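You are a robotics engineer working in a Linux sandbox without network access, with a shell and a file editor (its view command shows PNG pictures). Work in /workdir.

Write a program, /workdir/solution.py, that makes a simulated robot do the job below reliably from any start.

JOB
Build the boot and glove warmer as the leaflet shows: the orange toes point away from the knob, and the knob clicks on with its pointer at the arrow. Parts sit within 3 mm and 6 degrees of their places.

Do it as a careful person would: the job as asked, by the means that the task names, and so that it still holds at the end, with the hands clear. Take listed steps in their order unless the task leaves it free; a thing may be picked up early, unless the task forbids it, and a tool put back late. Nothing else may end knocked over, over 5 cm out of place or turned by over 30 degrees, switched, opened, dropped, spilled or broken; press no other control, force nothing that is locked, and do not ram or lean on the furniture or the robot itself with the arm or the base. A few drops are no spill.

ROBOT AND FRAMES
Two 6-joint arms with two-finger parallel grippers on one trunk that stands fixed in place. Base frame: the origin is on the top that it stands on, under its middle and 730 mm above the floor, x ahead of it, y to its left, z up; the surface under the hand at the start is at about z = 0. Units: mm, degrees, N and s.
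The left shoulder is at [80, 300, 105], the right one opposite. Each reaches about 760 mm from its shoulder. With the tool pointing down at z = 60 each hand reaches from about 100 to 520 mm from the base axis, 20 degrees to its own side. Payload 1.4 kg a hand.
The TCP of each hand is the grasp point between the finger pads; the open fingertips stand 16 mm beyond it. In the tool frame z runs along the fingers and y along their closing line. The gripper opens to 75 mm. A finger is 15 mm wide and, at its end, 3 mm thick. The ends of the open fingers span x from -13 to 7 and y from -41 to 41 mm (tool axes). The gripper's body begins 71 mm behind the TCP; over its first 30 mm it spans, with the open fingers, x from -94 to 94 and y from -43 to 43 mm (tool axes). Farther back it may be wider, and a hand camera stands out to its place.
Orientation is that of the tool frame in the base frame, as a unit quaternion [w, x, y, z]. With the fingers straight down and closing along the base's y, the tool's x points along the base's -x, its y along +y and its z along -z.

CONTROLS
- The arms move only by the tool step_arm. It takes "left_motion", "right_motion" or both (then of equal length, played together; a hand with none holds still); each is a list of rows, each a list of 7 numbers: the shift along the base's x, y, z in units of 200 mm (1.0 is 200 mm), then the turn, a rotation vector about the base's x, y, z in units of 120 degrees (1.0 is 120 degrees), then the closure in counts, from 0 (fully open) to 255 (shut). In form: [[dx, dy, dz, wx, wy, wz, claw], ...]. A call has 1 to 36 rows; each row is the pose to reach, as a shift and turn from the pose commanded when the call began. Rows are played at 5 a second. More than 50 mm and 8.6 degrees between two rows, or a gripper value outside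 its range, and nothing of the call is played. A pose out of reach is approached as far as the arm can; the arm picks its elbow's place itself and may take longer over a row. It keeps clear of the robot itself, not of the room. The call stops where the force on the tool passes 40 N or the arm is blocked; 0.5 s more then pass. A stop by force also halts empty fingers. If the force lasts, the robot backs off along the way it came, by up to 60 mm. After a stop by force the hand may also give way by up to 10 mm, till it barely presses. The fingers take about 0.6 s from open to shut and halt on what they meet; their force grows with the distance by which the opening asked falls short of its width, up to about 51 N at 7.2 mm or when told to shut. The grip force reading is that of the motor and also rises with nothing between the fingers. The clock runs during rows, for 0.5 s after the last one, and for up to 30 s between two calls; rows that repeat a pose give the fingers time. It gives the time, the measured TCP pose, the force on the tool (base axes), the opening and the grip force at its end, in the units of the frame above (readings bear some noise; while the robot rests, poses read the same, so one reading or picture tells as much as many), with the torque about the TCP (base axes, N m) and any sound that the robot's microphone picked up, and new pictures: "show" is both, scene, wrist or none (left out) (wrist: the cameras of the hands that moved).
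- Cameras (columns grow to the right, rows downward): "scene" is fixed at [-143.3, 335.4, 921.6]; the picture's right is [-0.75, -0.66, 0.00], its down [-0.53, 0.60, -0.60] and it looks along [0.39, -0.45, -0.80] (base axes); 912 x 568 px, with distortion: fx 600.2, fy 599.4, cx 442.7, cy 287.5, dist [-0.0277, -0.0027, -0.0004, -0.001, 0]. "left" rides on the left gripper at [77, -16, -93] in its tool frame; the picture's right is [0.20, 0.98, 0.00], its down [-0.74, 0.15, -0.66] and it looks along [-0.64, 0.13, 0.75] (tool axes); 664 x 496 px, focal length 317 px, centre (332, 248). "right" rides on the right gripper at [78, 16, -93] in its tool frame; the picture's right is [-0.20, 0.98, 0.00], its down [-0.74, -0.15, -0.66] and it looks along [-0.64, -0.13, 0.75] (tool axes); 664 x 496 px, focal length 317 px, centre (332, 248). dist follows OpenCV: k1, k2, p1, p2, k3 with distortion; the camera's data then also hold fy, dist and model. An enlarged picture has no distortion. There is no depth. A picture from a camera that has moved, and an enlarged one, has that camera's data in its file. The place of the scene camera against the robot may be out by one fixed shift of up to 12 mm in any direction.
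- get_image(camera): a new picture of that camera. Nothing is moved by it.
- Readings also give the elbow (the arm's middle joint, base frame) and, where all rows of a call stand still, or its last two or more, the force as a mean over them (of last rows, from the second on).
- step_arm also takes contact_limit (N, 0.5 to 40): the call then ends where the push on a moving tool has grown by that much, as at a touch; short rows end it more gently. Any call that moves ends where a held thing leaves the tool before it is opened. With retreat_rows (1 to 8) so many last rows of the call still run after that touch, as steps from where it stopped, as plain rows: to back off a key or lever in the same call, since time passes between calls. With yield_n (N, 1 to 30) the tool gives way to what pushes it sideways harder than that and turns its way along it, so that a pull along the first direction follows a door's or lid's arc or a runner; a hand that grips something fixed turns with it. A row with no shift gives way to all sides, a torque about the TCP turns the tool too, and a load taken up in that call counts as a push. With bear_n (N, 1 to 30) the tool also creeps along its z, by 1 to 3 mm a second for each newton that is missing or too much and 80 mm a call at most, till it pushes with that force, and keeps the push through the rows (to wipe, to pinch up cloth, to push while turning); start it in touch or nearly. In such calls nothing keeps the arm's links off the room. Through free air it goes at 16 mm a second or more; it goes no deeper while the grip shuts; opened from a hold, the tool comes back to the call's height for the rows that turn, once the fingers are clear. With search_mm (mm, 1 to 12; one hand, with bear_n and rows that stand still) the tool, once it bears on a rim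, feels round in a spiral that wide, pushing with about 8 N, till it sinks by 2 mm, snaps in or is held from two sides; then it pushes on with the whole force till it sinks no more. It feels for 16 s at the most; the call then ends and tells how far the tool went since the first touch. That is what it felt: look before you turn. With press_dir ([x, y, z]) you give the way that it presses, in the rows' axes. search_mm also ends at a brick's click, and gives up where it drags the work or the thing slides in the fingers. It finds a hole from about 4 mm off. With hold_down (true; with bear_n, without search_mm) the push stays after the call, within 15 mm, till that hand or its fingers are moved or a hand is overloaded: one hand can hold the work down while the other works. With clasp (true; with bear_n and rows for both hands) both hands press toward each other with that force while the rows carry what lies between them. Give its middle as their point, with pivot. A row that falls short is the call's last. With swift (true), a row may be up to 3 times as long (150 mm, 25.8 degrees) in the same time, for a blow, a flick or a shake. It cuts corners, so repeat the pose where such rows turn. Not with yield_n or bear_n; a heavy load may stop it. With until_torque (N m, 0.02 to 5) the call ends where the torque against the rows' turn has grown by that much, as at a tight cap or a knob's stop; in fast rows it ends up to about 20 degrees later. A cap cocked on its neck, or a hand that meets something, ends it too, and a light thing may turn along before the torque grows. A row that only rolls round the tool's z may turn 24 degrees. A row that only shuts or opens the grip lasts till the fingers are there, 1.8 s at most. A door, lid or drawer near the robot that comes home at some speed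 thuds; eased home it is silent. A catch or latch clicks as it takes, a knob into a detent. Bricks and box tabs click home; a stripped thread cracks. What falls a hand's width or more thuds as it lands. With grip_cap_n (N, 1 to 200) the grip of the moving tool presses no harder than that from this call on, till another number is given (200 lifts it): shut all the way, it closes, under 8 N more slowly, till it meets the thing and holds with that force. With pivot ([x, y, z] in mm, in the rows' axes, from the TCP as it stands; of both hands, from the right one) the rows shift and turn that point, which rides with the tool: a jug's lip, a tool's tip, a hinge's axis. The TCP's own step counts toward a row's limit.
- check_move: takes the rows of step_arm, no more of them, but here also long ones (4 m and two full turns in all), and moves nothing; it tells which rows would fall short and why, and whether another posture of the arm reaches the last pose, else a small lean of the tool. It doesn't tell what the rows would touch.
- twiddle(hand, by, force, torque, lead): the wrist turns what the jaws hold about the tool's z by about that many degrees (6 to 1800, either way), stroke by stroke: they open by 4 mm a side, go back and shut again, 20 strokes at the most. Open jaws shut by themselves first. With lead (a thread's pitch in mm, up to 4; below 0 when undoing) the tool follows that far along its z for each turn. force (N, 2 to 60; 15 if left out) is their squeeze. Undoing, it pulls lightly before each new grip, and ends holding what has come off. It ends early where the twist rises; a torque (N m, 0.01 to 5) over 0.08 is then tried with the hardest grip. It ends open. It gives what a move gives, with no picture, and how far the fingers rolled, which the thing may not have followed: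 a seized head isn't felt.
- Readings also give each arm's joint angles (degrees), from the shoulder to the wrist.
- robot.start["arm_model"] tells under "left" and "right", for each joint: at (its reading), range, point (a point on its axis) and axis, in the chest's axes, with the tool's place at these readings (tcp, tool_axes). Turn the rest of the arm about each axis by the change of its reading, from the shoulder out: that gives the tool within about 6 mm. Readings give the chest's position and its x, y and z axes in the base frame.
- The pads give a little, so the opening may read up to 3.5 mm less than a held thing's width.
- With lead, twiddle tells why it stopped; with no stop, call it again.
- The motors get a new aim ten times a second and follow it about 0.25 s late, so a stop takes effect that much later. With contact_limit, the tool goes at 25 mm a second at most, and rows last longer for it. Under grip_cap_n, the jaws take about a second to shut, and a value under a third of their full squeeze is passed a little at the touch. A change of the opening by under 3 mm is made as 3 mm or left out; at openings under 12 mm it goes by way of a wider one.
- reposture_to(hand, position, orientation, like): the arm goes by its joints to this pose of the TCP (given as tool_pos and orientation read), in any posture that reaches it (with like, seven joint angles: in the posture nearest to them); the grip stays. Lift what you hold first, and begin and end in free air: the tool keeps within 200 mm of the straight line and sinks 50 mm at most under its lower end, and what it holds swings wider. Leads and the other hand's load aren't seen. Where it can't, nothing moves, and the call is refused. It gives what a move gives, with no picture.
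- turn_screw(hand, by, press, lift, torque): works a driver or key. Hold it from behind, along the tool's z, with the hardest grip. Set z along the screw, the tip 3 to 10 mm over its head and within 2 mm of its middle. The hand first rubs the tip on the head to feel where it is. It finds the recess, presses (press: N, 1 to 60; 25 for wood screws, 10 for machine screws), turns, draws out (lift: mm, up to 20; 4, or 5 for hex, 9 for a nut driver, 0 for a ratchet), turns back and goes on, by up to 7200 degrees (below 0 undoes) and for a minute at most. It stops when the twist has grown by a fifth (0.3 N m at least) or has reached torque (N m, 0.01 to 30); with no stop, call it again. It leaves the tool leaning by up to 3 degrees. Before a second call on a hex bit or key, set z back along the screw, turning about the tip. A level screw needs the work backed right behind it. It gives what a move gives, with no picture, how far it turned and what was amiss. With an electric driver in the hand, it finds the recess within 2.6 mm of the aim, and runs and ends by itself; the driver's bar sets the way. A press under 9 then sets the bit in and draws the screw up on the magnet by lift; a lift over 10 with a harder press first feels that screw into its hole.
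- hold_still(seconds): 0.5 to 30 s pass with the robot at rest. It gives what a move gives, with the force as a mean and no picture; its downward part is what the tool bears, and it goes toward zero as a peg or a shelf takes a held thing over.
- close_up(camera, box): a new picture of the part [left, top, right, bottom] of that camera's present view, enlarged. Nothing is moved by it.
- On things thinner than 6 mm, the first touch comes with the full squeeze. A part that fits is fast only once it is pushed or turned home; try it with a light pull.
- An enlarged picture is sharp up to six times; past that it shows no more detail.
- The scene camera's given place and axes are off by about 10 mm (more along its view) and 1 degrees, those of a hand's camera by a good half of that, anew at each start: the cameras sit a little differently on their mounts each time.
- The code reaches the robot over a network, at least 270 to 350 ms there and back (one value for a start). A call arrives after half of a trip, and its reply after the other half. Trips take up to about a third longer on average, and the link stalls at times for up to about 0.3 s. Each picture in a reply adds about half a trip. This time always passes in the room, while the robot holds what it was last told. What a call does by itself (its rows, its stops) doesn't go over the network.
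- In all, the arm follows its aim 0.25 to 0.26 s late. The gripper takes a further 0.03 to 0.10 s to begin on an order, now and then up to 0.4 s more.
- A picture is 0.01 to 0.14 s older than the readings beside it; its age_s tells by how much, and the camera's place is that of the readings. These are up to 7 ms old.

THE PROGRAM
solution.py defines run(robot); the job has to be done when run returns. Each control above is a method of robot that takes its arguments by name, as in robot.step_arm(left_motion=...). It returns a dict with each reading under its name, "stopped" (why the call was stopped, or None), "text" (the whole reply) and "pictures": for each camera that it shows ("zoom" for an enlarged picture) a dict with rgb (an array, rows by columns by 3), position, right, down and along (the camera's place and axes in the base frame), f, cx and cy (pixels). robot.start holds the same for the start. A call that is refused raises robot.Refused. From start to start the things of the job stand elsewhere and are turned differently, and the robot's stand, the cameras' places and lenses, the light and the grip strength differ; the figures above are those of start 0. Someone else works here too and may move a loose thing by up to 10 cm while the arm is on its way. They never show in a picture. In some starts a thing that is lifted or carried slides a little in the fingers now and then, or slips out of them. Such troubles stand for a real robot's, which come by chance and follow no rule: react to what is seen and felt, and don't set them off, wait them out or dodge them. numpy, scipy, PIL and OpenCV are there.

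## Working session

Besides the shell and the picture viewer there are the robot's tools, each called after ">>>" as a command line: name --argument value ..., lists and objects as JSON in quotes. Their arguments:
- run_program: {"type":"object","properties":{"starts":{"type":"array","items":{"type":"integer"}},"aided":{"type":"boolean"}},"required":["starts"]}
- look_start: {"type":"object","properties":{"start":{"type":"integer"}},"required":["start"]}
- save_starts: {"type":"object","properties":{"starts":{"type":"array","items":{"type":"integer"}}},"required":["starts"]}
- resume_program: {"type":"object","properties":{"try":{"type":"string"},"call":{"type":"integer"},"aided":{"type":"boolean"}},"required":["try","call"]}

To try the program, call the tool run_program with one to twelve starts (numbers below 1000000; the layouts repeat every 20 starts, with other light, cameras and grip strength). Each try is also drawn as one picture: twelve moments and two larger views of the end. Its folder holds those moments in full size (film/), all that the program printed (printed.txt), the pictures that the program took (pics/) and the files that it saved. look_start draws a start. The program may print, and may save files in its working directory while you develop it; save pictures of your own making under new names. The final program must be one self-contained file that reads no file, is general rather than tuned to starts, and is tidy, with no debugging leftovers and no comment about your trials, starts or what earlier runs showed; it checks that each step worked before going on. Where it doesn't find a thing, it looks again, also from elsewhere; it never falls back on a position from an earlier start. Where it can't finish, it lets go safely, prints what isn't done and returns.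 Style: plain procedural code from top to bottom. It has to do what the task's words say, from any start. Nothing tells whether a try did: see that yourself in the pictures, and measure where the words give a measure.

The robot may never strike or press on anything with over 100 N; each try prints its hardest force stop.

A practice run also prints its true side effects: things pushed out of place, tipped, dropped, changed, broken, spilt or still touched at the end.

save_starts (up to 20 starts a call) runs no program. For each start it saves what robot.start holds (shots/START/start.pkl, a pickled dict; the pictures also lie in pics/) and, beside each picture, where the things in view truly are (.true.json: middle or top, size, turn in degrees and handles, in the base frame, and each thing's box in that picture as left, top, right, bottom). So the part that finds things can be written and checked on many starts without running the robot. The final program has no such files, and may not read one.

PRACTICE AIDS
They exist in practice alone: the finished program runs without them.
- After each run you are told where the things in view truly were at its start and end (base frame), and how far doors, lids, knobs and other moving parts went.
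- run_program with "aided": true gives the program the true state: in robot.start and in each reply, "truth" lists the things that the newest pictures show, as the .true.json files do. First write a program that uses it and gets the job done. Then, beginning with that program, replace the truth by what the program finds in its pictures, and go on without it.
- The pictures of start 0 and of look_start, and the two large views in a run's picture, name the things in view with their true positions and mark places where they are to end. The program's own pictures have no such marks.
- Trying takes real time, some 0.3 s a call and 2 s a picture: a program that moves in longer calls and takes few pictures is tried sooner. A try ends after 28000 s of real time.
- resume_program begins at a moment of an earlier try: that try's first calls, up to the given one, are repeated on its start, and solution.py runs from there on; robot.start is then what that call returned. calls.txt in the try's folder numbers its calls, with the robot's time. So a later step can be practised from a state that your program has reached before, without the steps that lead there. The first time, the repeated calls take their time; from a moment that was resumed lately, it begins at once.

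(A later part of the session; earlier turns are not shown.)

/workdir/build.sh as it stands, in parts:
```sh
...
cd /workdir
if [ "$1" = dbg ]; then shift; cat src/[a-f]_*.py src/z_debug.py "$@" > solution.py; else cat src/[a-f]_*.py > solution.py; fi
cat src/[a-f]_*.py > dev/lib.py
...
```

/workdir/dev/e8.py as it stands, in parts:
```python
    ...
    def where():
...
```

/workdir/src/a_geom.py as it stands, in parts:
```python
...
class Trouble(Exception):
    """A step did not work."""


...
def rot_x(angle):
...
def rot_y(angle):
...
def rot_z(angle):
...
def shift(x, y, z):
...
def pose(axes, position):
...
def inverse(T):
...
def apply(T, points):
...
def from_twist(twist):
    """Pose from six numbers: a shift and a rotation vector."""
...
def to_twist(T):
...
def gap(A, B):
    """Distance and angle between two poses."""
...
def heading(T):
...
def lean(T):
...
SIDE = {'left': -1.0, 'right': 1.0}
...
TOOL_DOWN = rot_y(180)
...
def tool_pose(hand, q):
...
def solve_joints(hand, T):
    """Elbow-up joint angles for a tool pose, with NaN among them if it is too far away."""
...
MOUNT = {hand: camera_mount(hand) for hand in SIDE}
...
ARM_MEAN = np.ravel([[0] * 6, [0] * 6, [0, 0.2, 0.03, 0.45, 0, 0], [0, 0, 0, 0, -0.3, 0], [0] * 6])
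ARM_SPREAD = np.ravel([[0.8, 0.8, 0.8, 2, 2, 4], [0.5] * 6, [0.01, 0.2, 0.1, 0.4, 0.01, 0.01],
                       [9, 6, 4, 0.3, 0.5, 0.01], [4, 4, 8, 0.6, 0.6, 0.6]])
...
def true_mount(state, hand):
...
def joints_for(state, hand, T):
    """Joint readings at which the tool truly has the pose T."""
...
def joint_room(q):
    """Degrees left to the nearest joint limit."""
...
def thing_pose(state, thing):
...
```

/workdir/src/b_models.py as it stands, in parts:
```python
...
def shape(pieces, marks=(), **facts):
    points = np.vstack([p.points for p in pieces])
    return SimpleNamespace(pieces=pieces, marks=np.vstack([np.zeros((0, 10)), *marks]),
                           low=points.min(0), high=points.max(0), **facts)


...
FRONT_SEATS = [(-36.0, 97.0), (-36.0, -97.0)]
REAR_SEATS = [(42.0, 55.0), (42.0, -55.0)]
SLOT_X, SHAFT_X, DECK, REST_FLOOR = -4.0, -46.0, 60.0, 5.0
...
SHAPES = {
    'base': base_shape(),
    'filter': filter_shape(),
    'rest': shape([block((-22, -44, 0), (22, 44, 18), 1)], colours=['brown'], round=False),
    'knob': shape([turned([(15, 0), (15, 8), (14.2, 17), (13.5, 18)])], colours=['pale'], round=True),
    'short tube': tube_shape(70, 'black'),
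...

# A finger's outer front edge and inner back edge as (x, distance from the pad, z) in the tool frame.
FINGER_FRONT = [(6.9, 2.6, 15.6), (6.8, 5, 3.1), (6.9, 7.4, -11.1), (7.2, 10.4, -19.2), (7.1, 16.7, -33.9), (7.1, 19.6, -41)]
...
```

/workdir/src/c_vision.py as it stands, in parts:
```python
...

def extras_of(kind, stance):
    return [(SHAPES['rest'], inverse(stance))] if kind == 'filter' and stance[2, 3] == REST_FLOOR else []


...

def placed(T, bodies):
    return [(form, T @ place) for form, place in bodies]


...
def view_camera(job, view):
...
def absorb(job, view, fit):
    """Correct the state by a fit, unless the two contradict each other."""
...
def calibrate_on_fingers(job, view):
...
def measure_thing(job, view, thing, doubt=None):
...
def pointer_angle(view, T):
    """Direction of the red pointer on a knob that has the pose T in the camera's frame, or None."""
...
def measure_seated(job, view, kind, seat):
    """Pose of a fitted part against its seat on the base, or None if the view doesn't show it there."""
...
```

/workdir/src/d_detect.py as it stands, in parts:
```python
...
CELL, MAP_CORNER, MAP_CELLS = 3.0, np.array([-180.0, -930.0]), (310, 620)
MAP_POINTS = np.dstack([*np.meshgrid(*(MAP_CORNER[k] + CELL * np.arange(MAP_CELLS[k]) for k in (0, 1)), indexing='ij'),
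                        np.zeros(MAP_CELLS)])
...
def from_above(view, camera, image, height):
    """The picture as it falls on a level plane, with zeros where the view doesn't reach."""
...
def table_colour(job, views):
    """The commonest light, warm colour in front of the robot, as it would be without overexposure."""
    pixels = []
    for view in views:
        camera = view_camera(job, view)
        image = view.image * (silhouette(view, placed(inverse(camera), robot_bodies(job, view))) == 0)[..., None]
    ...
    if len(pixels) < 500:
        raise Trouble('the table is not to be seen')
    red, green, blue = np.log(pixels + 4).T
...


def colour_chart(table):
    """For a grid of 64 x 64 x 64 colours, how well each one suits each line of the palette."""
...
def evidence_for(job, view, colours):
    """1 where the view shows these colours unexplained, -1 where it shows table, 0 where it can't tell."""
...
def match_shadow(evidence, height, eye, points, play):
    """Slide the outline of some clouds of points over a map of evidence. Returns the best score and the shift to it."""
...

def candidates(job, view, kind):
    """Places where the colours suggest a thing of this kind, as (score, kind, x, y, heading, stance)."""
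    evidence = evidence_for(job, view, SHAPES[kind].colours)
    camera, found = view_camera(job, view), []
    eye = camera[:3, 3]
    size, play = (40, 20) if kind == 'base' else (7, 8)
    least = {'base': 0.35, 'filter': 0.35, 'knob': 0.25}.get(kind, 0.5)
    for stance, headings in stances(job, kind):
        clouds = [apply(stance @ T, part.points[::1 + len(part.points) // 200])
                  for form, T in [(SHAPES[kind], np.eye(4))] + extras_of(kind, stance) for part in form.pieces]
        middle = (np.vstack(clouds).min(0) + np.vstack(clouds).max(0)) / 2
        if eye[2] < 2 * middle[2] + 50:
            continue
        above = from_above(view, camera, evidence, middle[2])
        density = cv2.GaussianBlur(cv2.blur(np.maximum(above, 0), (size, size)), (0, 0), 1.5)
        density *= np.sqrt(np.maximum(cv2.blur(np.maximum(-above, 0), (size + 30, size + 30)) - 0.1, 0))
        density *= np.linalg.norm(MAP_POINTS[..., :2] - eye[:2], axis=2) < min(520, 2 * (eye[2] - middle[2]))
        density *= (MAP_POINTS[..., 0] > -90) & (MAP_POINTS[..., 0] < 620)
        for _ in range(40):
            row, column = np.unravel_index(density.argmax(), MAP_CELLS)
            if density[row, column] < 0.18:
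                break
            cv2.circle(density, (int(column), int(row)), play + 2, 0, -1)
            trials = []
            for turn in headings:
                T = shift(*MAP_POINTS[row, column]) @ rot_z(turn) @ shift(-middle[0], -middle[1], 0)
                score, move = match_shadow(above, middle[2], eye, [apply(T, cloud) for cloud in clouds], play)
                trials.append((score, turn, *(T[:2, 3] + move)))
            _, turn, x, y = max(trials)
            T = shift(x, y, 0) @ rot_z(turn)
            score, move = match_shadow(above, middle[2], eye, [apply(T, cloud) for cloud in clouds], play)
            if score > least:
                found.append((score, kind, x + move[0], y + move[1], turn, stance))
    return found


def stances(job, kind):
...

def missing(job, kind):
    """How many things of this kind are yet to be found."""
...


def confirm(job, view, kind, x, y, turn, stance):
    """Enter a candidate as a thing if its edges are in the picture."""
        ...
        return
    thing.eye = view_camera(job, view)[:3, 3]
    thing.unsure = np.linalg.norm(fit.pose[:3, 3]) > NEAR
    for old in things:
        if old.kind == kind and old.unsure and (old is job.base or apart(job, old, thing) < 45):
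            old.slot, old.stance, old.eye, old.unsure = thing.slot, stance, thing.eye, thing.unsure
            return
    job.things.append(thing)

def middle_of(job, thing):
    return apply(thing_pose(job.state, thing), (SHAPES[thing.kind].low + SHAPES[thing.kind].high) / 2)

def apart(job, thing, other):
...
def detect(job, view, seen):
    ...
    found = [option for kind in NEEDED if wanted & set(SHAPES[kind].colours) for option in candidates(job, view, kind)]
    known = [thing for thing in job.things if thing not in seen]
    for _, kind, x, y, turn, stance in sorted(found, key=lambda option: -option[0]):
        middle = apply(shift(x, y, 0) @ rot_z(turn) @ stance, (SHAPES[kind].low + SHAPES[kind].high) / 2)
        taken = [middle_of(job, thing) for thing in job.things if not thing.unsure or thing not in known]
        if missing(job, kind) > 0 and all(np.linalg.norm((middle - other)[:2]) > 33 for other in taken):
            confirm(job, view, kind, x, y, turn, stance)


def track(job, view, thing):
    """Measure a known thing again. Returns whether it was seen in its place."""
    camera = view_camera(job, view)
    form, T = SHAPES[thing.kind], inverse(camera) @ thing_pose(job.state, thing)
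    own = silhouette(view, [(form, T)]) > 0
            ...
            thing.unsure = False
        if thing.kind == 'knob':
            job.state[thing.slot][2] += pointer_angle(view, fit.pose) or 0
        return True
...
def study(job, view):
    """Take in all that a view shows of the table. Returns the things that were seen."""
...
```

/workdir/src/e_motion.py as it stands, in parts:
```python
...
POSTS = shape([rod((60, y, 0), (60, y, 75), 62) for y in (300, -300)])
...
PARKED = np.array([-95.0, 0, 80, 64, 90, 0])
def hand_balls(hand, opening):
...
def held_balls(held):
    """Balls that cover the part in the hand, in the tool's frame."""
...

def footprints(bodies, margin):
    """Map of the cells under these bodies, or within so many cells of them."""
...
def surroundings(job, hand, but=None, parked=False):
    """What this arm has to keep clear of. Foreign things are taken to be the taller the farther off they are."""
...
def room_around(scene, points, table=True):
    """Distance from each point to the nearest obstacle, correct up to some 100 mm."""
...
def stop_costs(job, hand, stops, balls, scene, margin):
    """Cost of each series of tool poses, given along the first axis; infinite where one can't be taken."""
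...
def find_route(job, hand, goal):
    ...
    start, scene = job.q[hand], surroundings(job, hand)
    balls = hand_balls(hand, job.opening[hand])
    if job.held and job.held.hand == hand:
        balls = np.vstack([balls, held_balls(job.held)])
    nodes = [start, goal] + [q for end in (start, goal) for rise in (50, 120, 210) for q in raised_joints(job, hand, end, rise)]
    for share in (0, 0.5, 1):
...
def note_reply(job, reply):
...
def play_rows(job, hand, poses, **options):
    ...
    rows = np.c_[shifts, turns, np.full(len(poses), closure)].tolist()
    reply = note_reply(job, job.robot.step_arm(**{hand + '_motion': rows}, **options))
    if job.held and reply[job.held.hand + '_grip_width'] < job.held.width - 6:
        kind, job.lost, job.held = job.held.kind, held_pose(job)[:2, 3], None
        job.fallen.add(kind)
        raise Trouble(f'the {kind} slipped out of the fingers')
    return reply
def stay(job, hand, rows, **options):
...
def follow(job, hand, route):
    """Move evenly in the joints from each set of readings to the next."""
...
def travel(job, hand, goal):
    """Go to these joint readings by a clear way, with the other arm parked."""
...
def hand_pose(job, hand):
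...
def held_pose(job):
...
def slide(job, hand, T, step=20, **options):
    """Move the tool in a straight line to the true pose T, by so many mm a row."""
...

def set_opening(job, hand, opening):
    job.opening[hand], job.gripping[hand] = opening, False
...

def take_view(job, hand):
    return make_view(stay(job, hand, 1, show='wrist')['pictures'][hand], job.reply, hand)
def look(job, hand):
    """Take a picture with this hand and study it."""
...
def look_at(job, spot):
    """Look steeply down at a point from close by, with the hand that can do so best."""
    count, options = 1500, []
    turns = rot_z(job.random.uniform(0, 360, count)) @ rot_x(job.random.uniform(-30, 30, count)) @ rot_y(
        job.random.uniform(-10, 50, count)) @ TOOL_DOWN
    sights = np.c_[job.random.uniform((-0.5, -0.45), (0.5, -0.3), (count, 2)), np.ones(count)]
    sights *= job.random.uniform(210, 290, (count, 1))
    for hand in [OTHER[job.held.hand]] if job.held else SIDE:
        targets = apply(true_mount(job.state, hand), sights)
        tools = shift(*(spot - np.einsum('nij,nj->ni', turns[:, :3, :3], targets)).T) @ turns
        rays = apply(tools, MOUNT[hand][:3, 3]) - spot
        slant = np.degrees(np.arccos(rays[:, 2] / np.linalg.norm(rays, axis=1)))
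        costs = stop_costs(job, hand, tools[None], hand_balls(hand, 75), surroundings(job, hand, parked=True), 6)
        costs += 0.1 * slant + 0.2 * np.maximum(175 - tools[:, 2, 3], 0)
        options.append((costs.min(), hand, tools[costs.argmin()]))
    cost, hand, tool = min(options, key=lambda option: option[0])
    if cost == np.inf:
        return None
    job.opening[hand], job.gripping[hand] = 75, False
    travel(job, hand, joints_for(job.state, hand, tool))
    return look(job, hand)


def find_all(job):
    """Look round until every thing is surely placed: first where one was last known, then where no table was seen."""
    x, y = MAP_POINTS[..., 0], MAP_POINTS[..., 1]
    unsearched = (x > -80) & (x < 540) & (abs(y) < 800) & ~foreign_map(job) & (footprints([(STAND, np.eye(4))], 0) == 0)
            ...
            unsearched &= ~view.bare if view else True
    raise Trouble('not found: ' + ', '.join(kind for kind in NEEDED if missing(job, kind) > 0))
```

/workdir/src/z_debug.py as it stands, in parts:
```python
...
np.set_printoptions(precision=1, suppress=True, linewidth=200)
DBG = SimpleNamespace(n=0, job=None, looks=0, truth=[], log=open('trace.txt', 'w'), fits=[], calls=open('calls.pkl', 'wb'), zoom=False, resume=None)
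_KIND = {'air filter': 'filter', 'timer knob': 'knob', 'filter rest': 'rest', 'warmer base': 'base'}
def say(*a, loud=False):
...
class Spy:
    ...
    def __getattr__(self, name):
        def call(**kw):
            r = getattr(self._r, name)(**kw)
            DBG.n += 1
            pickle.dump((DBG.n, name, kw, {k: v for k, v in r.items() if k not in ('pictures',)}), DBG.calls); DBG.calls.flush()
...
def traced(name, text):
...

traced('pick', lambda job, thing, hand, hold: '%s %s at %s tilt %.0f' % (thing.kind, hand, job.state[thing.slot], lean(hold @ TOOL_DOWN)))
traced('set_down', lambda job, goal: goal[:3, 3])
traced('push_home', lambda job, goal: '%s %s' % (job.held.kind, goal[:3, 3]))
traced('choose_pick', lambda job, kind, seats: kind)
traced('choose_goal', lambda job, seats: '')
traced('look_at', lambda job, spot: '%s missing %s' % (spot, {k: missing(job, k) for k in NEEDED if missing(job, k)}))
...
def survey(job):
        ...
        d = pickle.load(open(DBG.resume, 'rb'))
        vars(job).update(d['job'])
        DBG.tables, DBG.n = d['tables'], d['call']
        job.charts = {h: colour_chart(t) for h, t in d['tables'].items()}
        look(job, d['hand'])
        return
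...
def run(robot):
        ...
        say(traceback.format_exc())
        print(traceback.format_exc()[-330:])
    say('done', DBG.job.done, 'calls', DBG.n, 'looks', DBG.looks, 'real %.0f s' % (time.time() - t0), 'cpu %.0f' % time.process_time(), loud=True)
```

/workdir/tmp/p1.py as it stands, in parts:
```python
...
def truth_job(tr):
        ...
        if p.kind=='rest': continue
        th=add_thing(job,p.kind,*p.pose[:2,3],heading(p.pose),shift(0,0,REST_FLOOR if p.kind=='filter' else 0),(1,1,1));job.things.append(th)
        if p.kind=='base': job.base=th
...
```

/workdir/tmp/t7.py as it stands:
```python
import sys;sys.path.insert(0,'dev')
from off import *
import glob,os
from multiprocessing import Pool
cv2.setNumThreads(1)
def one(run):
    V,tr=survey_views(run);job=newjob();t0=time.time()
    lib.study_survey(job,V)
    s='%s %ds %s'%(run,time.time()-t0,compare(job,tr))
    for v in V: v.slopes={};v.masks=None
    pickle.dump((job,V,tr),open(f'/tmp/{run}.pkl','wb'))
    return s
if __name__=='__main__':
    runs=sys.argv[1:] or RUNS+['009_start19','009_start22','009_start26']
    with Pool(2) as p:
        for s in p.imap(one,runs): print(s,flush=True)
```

```bash
cd /workdir && cat > dev/ed.py <<'EOF'
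def sub(path, old, new):
    s=open(path).read()
    assert s.count(old)==1, (path, old[:60], s.count(old))
    open(path,'w').write(s.replace(old,new))
def between(path, a, b, new):
    s=open(path).read(); i=s.index(a); j=s.index(b,i) if b else len(s)
    open(path,'w').write(s[:i]+new+s[j:])
EOF
python3 - <<'EOF'
import sys;sys.path.insert(0,'dev')
from ed import *
# ---- stances
sub('src/b_models.py',"    return SimpleNamespace(pieces=pieces, marks=np.vstack([np.zeros((0, 10)), *marks]),\n                           low=points.min(0), high=points.max(0), **facts)",
"    return SimpleNamespace(pieces=pieces, points=points, marks=np.vstack([np.zeros((0, 10)), *marks]), low=points.min(0),\n                           high=points.max(0), middle=(points.min(0) + points.max(0)) / 2, **facts)")
sub('src/b_models.py',"# A finger's outer front edge",'''
def resting(kind, turns):
    """Poses of a part that lies on the table, turned in these ways, with its middle over the origin."""
    form = SHAPES[kind]
    return [shift(*-apply(T, form.middle)[:2], -apply(T, form.points)[:, 2].min()) @ T for T in turns]


# The ways in which each thing may rest: as it is laid out, then as it may be after a fall.
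STANCES = {
    'base': [np.eye(4)],
    'filter': [shift(0, 0, REST_FLOOR)] + resting('filter', rot_y([90, 0])),
    'knob': resting('knob', rot_y([0, 93, 180])),
    'short tube': resting('short tube', rot_y([0, 90, 180])),
    'glove nozzle': resting('glove nozzle', rot_y([0, 90, 103])),
    'long tube': resting('long tube', rot_y([0, 90, 180])),
    'boot nozzle': [np.eye(4)] + resting('boot nozzle', [*rot_y([-90, 180, 54]), *rot_x([90, -90])]),
}

# A finger's outer front edge''')
between('src/c_vision.py','def extras_of','def placed','''def extras_of(job, kind, stance):
    in_rest = stance is STANCES['filter'][0] and not any(thing.kind == 'rest' for thing in job.things)
    return [(SHAPES['rest'], inverse(stance))] if in_rest else []


def headless(kind, stance):
    """Whether a thing that rests like this has the same outline at any heading."""
    return SHAPES[kind].round and abs(stance[2, 2]) > 0.9


def add_thing(job, kind, x, y, turn, stance, doubt):
    size = len(job.state)
    job.state = np.r_[job.state, x, y, turn]
    job.spread = block_diag(job.spread, np.diag(np.square([*doubt[:2], 0.1 if headless(kind, stance) else doubt[2]])))
    return SimpleNamespace(kind=kind, slot=slice(size, size + 3), stance=stance, extras=extras_of(job, kind, stance),
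                           unsure=True, eye=None, failures=0)


''')
between('src/d_detect.py','def candidates(','def missing(','''def candidates(job, view, kind):
    """Places where the colours suggest a thing of this kind, as (score, kind, stance, middle, heading)."""
    form, camera, found = SHAPES[kind], view_camera(job, view), []
    evidence, eye = evidence_for(job, view, form.colours), camera[:3, 3]
    size, play = (40, 20) if kind == 'base' else (7, 8)
    least = {'base': 0.35, 'filter': 0.35, 'knob': 0.25}.get(kind, 0.5)
    for stance in STANCES[kind][:None if job.base else 1]:
        middle = apply(stance, form.middle)
        if eye[2] < 2 * middle[2] + 50:
            continue
        clouds = [apply(shift(*-middle[:2], 0) @ stance @ T, part.points[::1 + len(part.points) // 200])
                  for body, T in [(form, np.eye(4))] + extras_of(job, kind, stance) for part in body.pieces]
        above = from_above(view, camera, evidence, middle[2])
        density = cv2.GaussianBlur(cv2.blur(np.maximum(above, 0), (size, size)), (0, 0), 1.5)
        density *= np.sqrt(np.maximum(cv2.blur(np.maximum(-above, 0), (size + 30, size + 30)) - 0.1, 0))
        density *= np.linalg.norm(MAP_POINTS[..., :2] - eye[:2], axis=2) < min(520, 2 * (eye[2] - middle[2]))
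        density *= (MAP_POINTS[..., 0] > -90) & (MAP_POINTS[..., 0] < 620)
        for _ in range(40):
            row, column = np.unravel_index(density.argmax(), MAP_CELLS)
            if density[row, column] < 0.18:
                break
            cv2.circle(density, (int(column), int(row)), play + 2, 0, -1)
            trials = []
            for turn in [0] if headless(kind, stance) else range(0, 360, 15):
                T = shift(*MAP_POINTS[row, column]) @ rot_z(turn)
                score, move = match_shadow(above, middle[2], eye, [apply(T, cloud) for cloud in clouds], play)
                trials.append((score, turn, *(T[:2, 3] + move)))
            _, turn, x, y = max(trials)
            T = shift(x, y, 0) @ rot_z(turn)
            score, move = match_shadow(above, middle[2], eye, [apply(T, cloud) for cloud in clouds], play)
            if score > least:
                found.append((score, kind, stance, (x, y) + move, turn))
    return found


''')
between('src/d_detect.py','def confirm(',"    thing.eye = view_camera",'''def confirm(job, view, rivals):
    """Of rival candidates for one place, enter as a thing the one whose edges are best seen in the picture."""
    state, spread, things = job.state, job.spread, job.things
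    job.things = [thing for thing in things if not thing.unsure]
    trials = []
    for score, kind, stance, middle, turn in rivals:
        for turn in (turn,) if headless(kind, stance) else (turn, turn + 180):
            x, y = middle - apply(rot_z(turn) @ stance, SHAPES[kind].middle)[:2]
            thing = add_thing(job, kind, x, y, turn, stance, (40, 40, 20))
            fit = measure_thing(job, view, thing, (8, 8, 8, 2, 2, 6) if stance[2, 2] > 0.9 else (8, 8, 8, 5, 5, 5))
            if fit.share > 0.65 and fit.count > {'base': 150, 'knob': 16}.get(kind, 25):
                if stance is not STANCES['knob'][0] or pointer_angle(view, fit.pose) is not None:
                    trials.append((fit.share + 0.3 * score, fit, thing, job.state, job.spread))
            job.state, job.spread = state, spread
    job.things = things
    for _, fit, thing, job.state, job.spread in sorted(trials, key=lambda trial: -trial[0])[:2]:
        if absorb(job, view, fit):
            break
    else:
        job.state, job.spread = state, spread
        return
''')
sub('src/d_detect.py',"if old.kind == kind and old.unsure and (old is job.base or apart(job, old, thing) < 45):\n            old.slot, old.stance, old.eye, old.unsure = thing.slot, stance, thing.eye, thing.unsure\n",
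"if old.kind == thing.kind and old.unsure and (old is job.base or apart(job, old, thing) < 45):\n            old.slot, old.stance, old.eye, old.unsure = thing.slot, thing.stance, thing.eye, thing.unsure\n            old.extras = old.extras if old is job.base else thing.extras\n")
sub('src/d_detect.py',"(SHAPES[thing.kind].low + SHAPES[thing.kind].high) / 2)","SHAPES[thing.kind].middle)")
between('src/d_detect.py',"    known = [thing for thing in job.things if thing not in seen]","def track(",'''    known = [thing for thing in job.things if thing not in seen]
    found.sort(key=lambda option: -option[0])
    while found:
        score, kind, _, middle, _ = found[0]
        alike = [option[1] == kind and option[0] > 0.75 * score and np.linalg.norm(option[3] - middle) < 25 for option in found]
        taken = [middle_of(job, thing)[:2] for thing in job.things if not thing.unsure or thing not in known]
        if missing(job, kind) > 0 and all(np.linalg.norm(middle - other) > 33 for other in taken):
            confirm(job, view, [option for option, rival in zip(found, alike) if rival][:8])
        found = [option for option, rival in zip(found, alike) if not rival]


''')
sub('src/d_detect.py',"        if thing.kind == 'knob':\n            job.state","        if thing.kind == 'knob' and thing.stance[2, 2] > 0.9:\n            job.state")

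# ---- looking with either hand
between('src/e_motion.py',"    count, options = 1500, []","def find_all",'''    count, options = 1500, []
    turns = rot_z(job.random.uniform(0, 360, count)) @ rot_x(job.random.uniform(-30, 30, count)) @ rot_y(
        job.random.uniform(-10, 50, count)) @ TOOL_DOWN
    sights = np.c_[job.random.uniform((-0.65, -0.45), (0.65, -0.3), (count, 2)), np.ones(count)]
    for hand in SIDE:
        targets = apply(true_mount(job.state, hand), sights * job.random.uniform(200, 270, (count, 1)))
        tools = shift(*(spot - np.einsum('nij,nj->ni', turns[:, :3, :3], targets)).T) @ turns
        rays = apply(tools, MOUNT[hand][:3, 3]) - spot
        slant = np.degrees(np.arccos(rays[:, 2] / np.linalg.norm(rays, axis=1)))
        costs = stop_costs(job, hand, tools[None], moving_balls(job, hand), surroundings(job, hand, parked=True), 6)
        costs += 0.1 * slant + 0.2 * np.maximum(175 - tools[:, 2, 3], 0)
        if holds_part(job, hand):
            costs += np.where(abs(sights[:, 0]) > 0.5, 3 + 0.2 * np.maximum(215 - tools[:, 2, 3], 0), np.inf)
        options.append((costs.min(), hand, tools[costs.argmin()]))
    cost, hand, tool = min(options, key=lambda option: option[0])
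    if cost == np.inf:
        return None
    if not holds_part(job, hand):
        job.opening[hand], job.gripping[hand] = 75, False
    travel(job, hand, joints_for(job.state, hand, tool))
    return look(job, hand)


''')
sub('src/e_motion.py','''    balls = hand_balls(hand, job.opening[hand])
    if job.held and job.held.hand == hand:
        balls = np.vstack([balls, held_balls(job.held)])
''','''    balls = moving_balls(job, hand)
''')
sub('src/e_motion.py','def footprints(','''def holds_part(job, hand):
    return job.held is not None and job.held.hand == hand


def moving_balls(job, hand):
    balls = hand_balls(hand, job.opening[hand])
    return np.vstack([balls, held_balls(job.held)]) if holds_part(job, hand) else balls


def footprints(''')
sub('src/e_motion.py',"    if job.held and job.held.hand == hand:\n        measure_held","    if holds_part(job, hand):\n        measure_held")
sub('src/e_motion.py',"        job.fallen.add(kind)\n","")
sub('src/e_motion.py',"    raise Trouble('not found: '","    raise Failure('not found: '")
sub('src/a_geom.py','''    """A step did not work."""
''','''    """A step did not work, but may be tried again."""


class Failure(Exception):
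    """The job can't be finished."""
''')
sub('src/d_detect.py',"raise Trouble('the table is not","raise Failure('the table is not")
sub('src/e_motion.py',"    reply = note_reply(job, job.robot.step_arm(**{hand + '_motion': rows}, **options))\n","    reply = note_reply(job, job.robot.step_arm(**{hand + '_motion': rows}, **options))\n    job.heard += str(reply.get('heard', ''))\n")
EOF
cat > src/f_task.py <<'EOF'
# ---------------------------------------------------------------- choosing how to hold a part
# A hold is the tool's pose in the part's frame. For each kind of part, in the leaflet's order: its holds
# with their widths, the turns that leave it the same, how deep it goes onto its seats, those seats in the
# base's frame, and the pushes that are tried to get it home.

def grips(frame, width, sides, tilts, back=0.0, rise=0.0):
    """Holds across the frame's y, from these sides and at these tilts, with the TCP so far short of its origin."""
    leaning = shift(0, 0, rise * np.cos(np.radians(tilts))) @ rot_y(-np.array(tilts))
    holds = frame @ rot_z(np.array(sides))[:, None] @ leaning @ TOOL_DOWN @ shift(0, 0, -back)
    return [(hold, width) for hold in holds.reshape(-1, 4, 4)]


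def part_facts(holds, turns, depth, seats, pushes=(10, 16)):
    holds, widths = map(np.array, zip(*holds))
    return SimpleNamespace(holds=holds, widths=widths, turns=rot_z(np.array(turns)), depth=depth, seats=seats, pushes=pushes)


def seats_at(places, height):
    return [shift(x, y, height) for x, y in places]


AROUND, TILTS = np.arange(0, 360, 15), np.r_[-180:-48:12, -48:72:6, 72:180:12]
PARTS = {
    'filter': part_facts(grips(shift(0, 0, 61), 12, [90], np.r_[-36:70:6])
                         + grips(shift(0, 0, 55), 30, [0], [-108, -90, -72, -60, -54, -48, 48, 54, 60, 72, 90, 108], 13),
                         [0, 180], 40, [shift(SLOT_X, 0, 20)], (16, 22, 28, 30)),
    'knob': part_facts(grips(shift(0, 0, 9), 30, AROUND, TILTS, 8, 3), [0], 11.5,
                       [shift(SHAFT_X, 0, DECK) @ rot_z(180)], (16, 22, 28, 30)),
    'short tube': part_facts(grips(shift(0, 0, 50), 42, [0], TILTS), AROUND, 18, seats_at(FRONT_SEATS + REAR_SEATS, DECK)),
    'glove nozzle': part_facts(grips(shift(0, 0, 20), 42, [0], TILTS), AROUND, 18, seats_at(FRONT_SEATS, DECK + 70)),
    'long tube': part_facts(grips(shift(0, 0, 72), 42, [0], TILTS), AROUND, 18, seats_at(REAR_SEATS, DECK + 70)),
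    'boot nozzle': part_facts(grips(shift(0, 0, 36), 42, [0, 180], TILTS)
                              + grips(shift(0, 0, 28) @ rot_x(90), 56, [0, 180], np.r_[-180:180:15], -1),
                              [0], 18, seats_at(REAR_SEATS, DECK + 170)),
}
HOVER = 18


def opening_for(width):
    return min(width + 22, 75)


def station_costs(job, hand, kind, places, holds, widths, scene, margin=3, sink=0):
    """For each place of a part and each hold, the cost of working there and the best pose of the tool.

    To push, the arm must be free to aim so many mm lower without meeting its own post.
    """
    part = PARTS[kind]
    tools = np.array(places)[:, None, None] @ part.turns[:, None] @ holds
    costs = np.full(tools.shape[:3], np.inf)
    for width in set(widths):
        chosen = (abs(tools[..., 2, 1]) < 0.14) & (tools[..., 2, 2] < -0.3) & (widths == width)
        stops, balls = shift(0, 0, [[0], [part.depth + HOVER]]) @ tools[chosen], hand_balls(hand, opening_for(width))
        costs[chosen] = stop_costs(job, hand, stops, balls, scene, margin)
        if sink:
            posts = SimpleNamespace(bodies=[(POSTS, np.eye(4))], fields=[])
            costs[chosen] += np.minimum(stop_costs(job, hand, shift(0, 0, -sink) @ stops[:1], balls, posts, 0) / 2, 12)
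    costs += 0.02 * lean(tools @ TOOL_DOWN) + (25 if sink else 5) * np.maximum(tools[..., 2, 0], 0)
    return costs.min(1), np.take_along_axis(tools, costs.argmin(1)[:, None, :, None, None], 1)[:, 0]


def seat_costs(job, hand, kind, holds, widths, scene, margin=3):
    seats = thing_pose(job.state, job.base) @ np.array(job.seats[kind])
    return station_costs(job, hand, kind, seats, holds, widths, scene, margin, 0.6 * PARTS[kind].pushes[-1])


def free_places(job, kind, lying):
    """A choice of poses in which a part could be stood, or also laid, on the table."""
    form, scene, places = SHAPES[kind], surroundings(job, 'left', parked=True), []
    for stance in [np.eye(4)] + STANCES[kind][1:2] * lying:
        x, y = job.random.uniform((90, -480), (440, 480), (900, 2)).T
        reach = np.linalg.norm(apply(stance, form.points)[:, :2], axis=1).max()
        free = room_around(scene, np.c_[x, y, np.full(len(x), 10)], False) > reach + 22
        turn, roll = job.random.uniform(0, 360, (2, len(x)))
        poses = shift(x, y, 0) @ rot_z(turn) @ stance @ rot_z(roll * form.round)
        places += list(poses[free][:60 if headless(kind, stance) else 400])
    return np.array(places)


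def costs_to_go(job, kind, places):
    """What it costs to bring the part home, if need be by way of these places: from each hold, and from each place."""
    part, there, from_hold = PARTS[kind], {}, {}
    for hand in SIDE:
        scene = surroundings(job, hand, parked=True)
        there[hand] = station_costs(job, hand, kind, places, part.holds, part.widths, scene)[0]
        from_hold[hand] = seat_costs(job, hand, kind, part.holds, part.widths, scene)[0].min(0)
    for _ in range(4):
        from_place = np.min([(there[hand] + from_hold[hand]).min(1) for hand in SIDE], axis=0) + 10
        from_hold = {hand: np.minimum(from_hold[hand], (there[hand] + from_place[:, None]).min(0)) for hand in SIDE}
    return from_hold, from_place


def choose_pick(job, kind):
    """The thing, hand, hold and width that lead to a seat most easily."""
    part, options = PARTS[kind], []
    things = [thing for thing in job.things if thing.kind == kind]
    fallen = any(thing.stance[2, 2] < 0.9 for thing in things)
    ahead = {hand: seat_costs(job, hand, kind, part.holds, part.widths, surroundings(job, hand, parked=True))[0].min(0)
             for hand in SIDE}
    for margin, enough in ((3, 28), (3, np.inf), (0, np.inf)):
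        for hand in SIDE:
            for thing in things:
                place, scene = thing_pose(job.state, thing), surroundings(job, hand, thing, parked=True)
                costs, tools = station_costs(job, hand, kind, [place], part.holds, part.widths, scene, margin)
                costs = costs[0] + ahead[hand] + 5 * thing.failures + job.random.uniform(0, 2 * thing.failures, len(part.holds))
                best = costs.argmin()
                options.append((costs[best], thing, hand, inverse(place) @ tools[0, best], part.widths[best]))
        cost, *choice = min(options, key=lambda option: option[0])
        if cost < enough:
            return choice
        ahead = costs_to_go(job, kind, free_places(job, kind, fallen))[0]
    raise Trouble(f'no hand can take a {kind}')


def choose_goal(job):
    """Where the held part goes: the number of a seat and its pose there, or else None and a pose on the table."""
    held, scene = job.held, surroundings(job, job.held.hand, parked=True)
    hold = inverse(held.pose)[None], np.array([held.width])
    costs, tools = seat_costs(job, held.hand, held.kind, *hold, scene, 0.5)
    if costs.min() < 50 and held.failures < 2:
        return costs.argmin(), tools[costs.argmin(), 0] @ held.pose
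    places = free_places(job, held.kind, held.fallen)
    costs, tools = station_costs(job, held.hand, held.kind, places, *hold, scene, 0.5)
    costs = costs[:, 0] + np.minimum(costs_to_go(job, held.kind, places)[1], 400)
    if costs.min() == np.inf:
        raise Trouble(f'there is no place to put the {held.kind}')
    return None, tools[costs.argmin(), 0] @ held.pose


# ---------------------------------------------------------------- handling a part

def standoff(job, hand, kind, place, tool):
    """A height over a grip at which the fingers clear the part, or as near to that as the arm can."""
    least = PARTS[kind].depth + HOVER
    heights = np.linspace(least, max(least, apply(place, SHAPES[kind].points)[:, 2].max() - tool[2, 3] + 36), 8)
    within = joint_room(joints_for(job.state, hand, shift(0, 0, heights) @ tool)) > 2
    return heights[within].max(initial=least)


def draw_back(job, hand, kind, place, width):
    """Open the fingers and lift them clear of the part at this place."""
    job.held, job.opening[hand], job.gripping[hand] = None, opening_for(width), False
    stay(job, hand, 3)
    tool = hand_pose(job, hand)
    slide(job, hand, shift(0, 0, standoff(job, hand, kind, place, tool)) @ tool, 15)


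def pick(job, thing, hand, hold, width):
    """Take a thing, unless it is no longer where it was or the fingers don't close on it as they should."""
    kind, planned = thing.kind, thing_pose(job.state, thing)
    height = standoff(job, hand, kind, planned, planned @ hold)
    thing.failures += 1
    job.opening[hand], job.gripping[hand] = opening_for(width), False
    travel(job, hand, joints_for(job.state, hand, shift(0, 0, height) @ planned @ hold))
    for height in (height - 18, 0):
        seen = look(job, hand).seen
        if thing not in seen or max(gap(planned, thing_pose(job.state, thing))) > 12:
            thing.unsure |= thing not in seen
            return
        reach(job, hand, shift(0, 0, height) @ thing_pose(job.state, thing) @ hold, 1.5, 15)
    look(job, hand)
    place = thing_pose(job.state, thing)
    slip = to_twist(inverse(hand_pose(job, hand)) @ place @ hold) * (1, 0, 1, 0, 1, 0)
    job.gripping[hand] = True
    if not -4.5 < stay(job, hand, 5)[hand + '_grip_width'] - width < 2:
        draw_back(job, hand, kind, place, width)
        return
    job.held = SimpleNamespace(kind=kind, hand=hand, width=width, pose=from_twist(slip) @ inverse(hold),
                               unslipped=inverse(hold), seen=False, fallen=thing.stance[2, 2] < 0.9, failures=0)
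    job.opening[hand] = width
    if thing.extras:
        thing.kind, thing.stance, thing.extras, thing.unsure = 'rest', np.eye(4), [], False
    elif thing in job.things:
        job.things.remove(thing)
    slide(job, hand, shift(0, 0, PARTS[kind].depth + HOVER) @ hand_pose(job, hand), 12)
    look(job, hand)


def bring(job, goal, within, step=10):
    """Move the held part in a straight line to this pose."""
    reach(job, job.held.hand, goal @ inverse(job.held.pose), within, step, job.held.pose[:3, 3])


def carry(job, goal):
    travel(job, job.held.hand, joints_for(job.state, job.held.hand, goal @ inverse(job.held.pose)))
    look(job, job.held.hand)


def press(job, force, rows, **options):
    """Push the held part straight down."""
    stay(job, job.held.hand, rows, bear_n=force, press_dir=[0, 0, -1], **options)


def set_down(job, goal):
    """Put the held part on the table, to be taken again in another way."""
    held = job.held
    carry(job, shift(0, 0, PARTS[held.kind].depth + HOVER) @ goal)
    bring(job, shift(0, 0, 8) @ goal, 1.5)
    look(job, held.hand)
    bring(job, shift(0, 0, 2) @ goal, 1.5, 4)
    press(job, 2, 6)
    place = held_pose(job)
    stance = np.eye(4) if goal[2, 2] > 0.9 else STANCES[held.kind][1]
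    turn = heading(place) if goal[2, 2] > 0.9 else heading(place @ rot_y(-90)) + 180 * (stance[0, 2] < 0)
    x, y, _ = place[:3, 3] - apply(rot_z(turn), stance[:3, 3])
    thing = add_thing(job, held.kind, x, y, turn, stance, (3, 3, 3))
    thing.unsure = False
    job.things.append(thing)
    draw_back(job, held.hand, held.kind, place, held.width)
    look(job, held.hand)


def twisted(kind, error):
    return abs(heading(error)) if len(PARTS[kind].turns) <= 2 else 0


def push_home(job, seat):
    """Line the held part up over its seat, given in the base's frame, and push it on. Returns whether it is home."""
    held, part = job.held, PARTS[job.held.kind]

    def above(height):
        return thing_pose(job.state, job.base) @ shift(0, 0, height) @ seat

    def error():
        return inverse(above(0)) @ held_pose(job)

    def height():
        return error()[2, 3]

    planned = above(0)
    carry(job, above(part.depth + HOVER))
    for _ in range(4):
        if job.base.unsure or gap(planned, above(0))[0] > 12 or not held.seen:
            return False
        bring(job, above(part.depth + 7), 1.2)
        look(job, held.hand)
        bring(job, above(part.depth + 3), 0.8, 3)
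        job.heard = ''
        press(job, 8, 9)
        if height() > part.depth - 3:
            press(job, 12, 5, search_mm=3)
        for force in part.pushes:
            home = 'snap' in job.heard if held.kind == 'knob' else height() < (0 if held.kind == 'filter' else 1.5)
            if not home and height() < part.depth - 3:
                press(job, force, 8)
        press(job, 1, 10)
        look(job, held.hand)
        if height() < 3 and (held.kind != 'knob' or 'snap' in job.heard):
            if twisted(held.kind, error()) > 2.5:
                slide(job, held.hand, held_pose(job) @ rot_z(-heading(error())) @ inverse(held.pose))
            return True
        slide(job, held.hand, shift(0, 0, part.depth + 10 - height()) @ hand_pose(job, held.hand), 6)
        look(job, held.hand)
    return False


def check_seat(job, kind, seat, view):
    """See that a part is on its seat, from this view or else from others. If it isn't, its seat is open again."""
    for _ in range(3):
        error = measure_seated(job, view, kind, seat) if view else None
        if error is not None and error[2, 3] < 3 and lean(error) < 5 and twisted(kind, error) < 5:
            return
        view = look_at(job, apply(thing_pose(job.state, job.base) @ seat, SHAPES[kind].middle))
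    job.base.extras = [body for body in job.base.extras if body[1] is not seat]
    job.done.remove(kind)
    job.seats[kind].append(seat)
    place = thing_pose(job.state, job.base) @ seat
    job.lost = place[:2, 3]
    if error is not None:
        place = place @ error
        job.things.append(add_thing(job, kind, *place[:2, 3], heading(place), shift(0, 0, place[2, 3]), (2, 2, 3)))
    raise Trouble(f'the {kind} is not on its seat')


# ---------------------------------------------------------------- the job

SURVEY = np.array([[-14.0, -43, 111, 82, 107, -88], [14, -25, 119, 40, 25, 106], [19, -21, 116, 66, 33, 101],
                   [-64, -8, 97, 55, 51, 99], [-89, -40, 113, 82, 67, 105], [-130, -29, 101, 81, 57, 112]])


def study_survey(job, views):
    """Calibrate on these views and find in them as many of the things as they show."""
    for hand in SIDE:
        own = [view for view in views if view.hand == hand]
        for view in own:
            calibrate_on_fingers(job, view)
        job.charts[hand] = colour_chart(table_colour(job, own))
    for _ in range(2):
        job.bare[:] = False
        for view in views:
            study(job, view)


def survey(job):
    """Look over the whole table with both hands, from high above everything on it."""
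    views = []
    for hand in SIDE:
        x, y, _ = tool_pose(hand, job.q[hand])[:3, 3]
        raised = shift(x, y, 200) @ rot_z(SIDE[hand] * job.q[hand][0]) @ rot_y(-22) @ TOOL_DOWN
        follow(job, hand, [solve_joints(hand, raised)])
        for q in SURVEY:
            follow(job, hand, [q])
            views.append(take_view(job, hand))
    study_survey(job, views)
    find_all(job)
    job.base = next(thing for thing in job.things if thing.kind == 'base')


def advance(job, kind):
    """Take the next step with a part of this kind."""
    find_all(job)
    held = job.held
    if held is None:
        pick(job, *choose_pick(job, kind))
        return
    number, goal = choose_goal(job)
    seat = inverse(thing_pose(job.state, job.base)) @ goal
    if number is None:
        set_down(job, goal)
    elif push_home(job, seat):
        del job.seats[kind][number]
        job.done.append(kind)
        job.base.extras.append((SHAPES[kind], seat))
        draw_back(job, held.hand, kind, goal, held.width)
        check_seat(job, kind, seat, look(job, held.hand))
    else:
        held.failures += 1


def install(job, kind):
    """Fill all the seats for one kind of part."""
    troubles = 0
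    for _ in range(12 + 6 * len(job.seats[kind])):
        try:
            advance(job, kind)
        except Trouble as trouble:
            print(f'{kind}: {trouble}')
            troubles += 1
        if not job.seats[kind]:
            return
        if troubles > 8:
            break
    raise Failure(f'a {kind} could not be fitted')


def new_job(robot):
    job = SimpleNamespace(robot=robot, state=np.tile(ARM_MEAN, 2), spread=np.diag(np.tile(ARM_SPREAD, 2) ** 2),
                          things=[], base=None, held=None, done=[], charts={}, bare=np.zeros(MAP_CELLS, bool),
                          play={hand: np.zeros(6) for hand in SIDE}, opening=dict.fromkeys(SIDE, 75.0),
                          gripping=dict.fromkeys(SIDE, False), seats={kind: list(part.seats) for kind, part in PARTS.items()},
                          refused={hand: np.zeros((0, 6)) for hand in SIDE}, lost=None, heard='',
                          random=np.random.default_rng(0))
    note_reply(job, robot.start)
    return job


def run(robot):
    job = new_job(robot)
    survey(job)
    for kind in PARTS:
        if job.seats[kind]:
            install(job, kind)
    for hand in SIDE:
        travel(job, hand, PARKED)
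EOF
python3 - <<'EOF'
import sys;sys.path.insert(0,'dev')
from ed import *
between('src/e_motion.py','def set_opening','def take_view','')
p='src/z_debug.py'
sub(p,"lambda job, thing, hand, hold: '%s %s at %s tilt %.0f' % (thing.kind, hand, job.state[thing.slot], lean(hold @ TOOL_DOWN)))","lambda job, thing, hand, hold, w: '%s %s at %s tilt %.0f%s' % (thing.kind, hand, job.state[thing.slot], lean(hold @ TOOL_DOWN) * np.sign(1e-6 - hold[2, 0]), ' STANCE %s w%d' % (thing.stance[2], w) if thing.stance[2, 2] < .9 else ''))")
sub(p,"traced('choose_pick', lambda job, kind, seats: kind)","traced('choose_pick', lambda job, kind: kind)")
sub(p,"traced('choose_goal', lambda job, seats: '')","traced('choose_goal', lambda job: '')")
sub(p,"            r = getattr(self._r, name)(**kw)\n","            if time.time() - DBG.t0 > DBG.limit or DBG.looks > DBG.max_looks:\n                raise SystemError('guard')\n            r = getattr(self._r, name)(**kw)\n")
sub(p,"zoom=False, resume=None)","zoom=False, resume=None, t0=time.time(), limit=3600, max_looks=220)")
sub(p,"        print(traceback.format_exc()[-330:])","        print(traceback.format_exc().strip().split('\\n')[-1])")
sub(p,"say('done', DBG.job.done,","say('done', len(DBG.job.done),")
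sub(p,"        vars(job).update(d['job'])\n","        vars(job).update(d['job'])\n        for t in job.things:\n            t.extras = [(SHAPES[min(SHAPES, key=lambda k: abs(SHAPES[k].high - f.high).sum())], T) for f, T in t.extras]\n")
sub('tmp/p1.py',"shift(0,0,REST_FLOOR if p.kind=='filter' else 0),(1,1,1));","STANCES[p.kind][0],(1,1,1));th.unsure=False;")
EOF
./build.sh dbg; cat tmp/p2.py; OMP_NUM_THREADS=1 OPENBLAS_NUM_THREADS=1 python3 tmp/t7.py | cut -c1-220 | grep -v "MISS" -c;
```

```text
import sys;sys.path.insert(0,'tmp')
from p1 import *
import os
for s in map(int,sys.argv[1:]):
    tr=layout(s)
    for r in RUNS:
        if int(r.split('start')[1])%20==s: tr=pickle.load(open(f'runs/{r}/log.pkl','rb'))[-1][2]['truth']
    job=truth_job(tr);out='';t0=time.time()
    if not hasattr(job,'base'): print(s,'no base');continue
    for kind in PARTS:
        seats=list(PARTS[kind].seats)
        try:
          for _ in range(8 if kind=="short tube" else 5):
            if not any(t.kind==kind for t in job.things): break
            th,hand,hold=choose_pick(job,kind,seats)
            if th.extras: th.kind,th.stance,th.extras='rest',np.eye(4),[]
            else: job.things.remove(th)
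            job.held=SimpleNamespace(kind=kind,hand=hand,pose=inverse(hold))
            seat,goal=choose_goal(job,seats);job.held=None
            out+=' %s%s%.0f'%(kind[0],hand[0].upper(),lean(hold@TOOL_DOWN))
            if seat is None:
                out+='>';job.things.append(add_thing(job,kind,*goal[:2,3],heading(goal),np.eye(4),(1,1,1)))
            else:
                job.base.extras.append((SHAPES[kind],seats.pop(seat)))
        except Trouble as e: out+=' !!%s %s!!'%(e,[job.state[t.slot] for t in job.things if t.kind==kind])
    print(s,job.state[job.base.slot],out,'%.0fs'%(time.time()-t0),flush=True)
11
```

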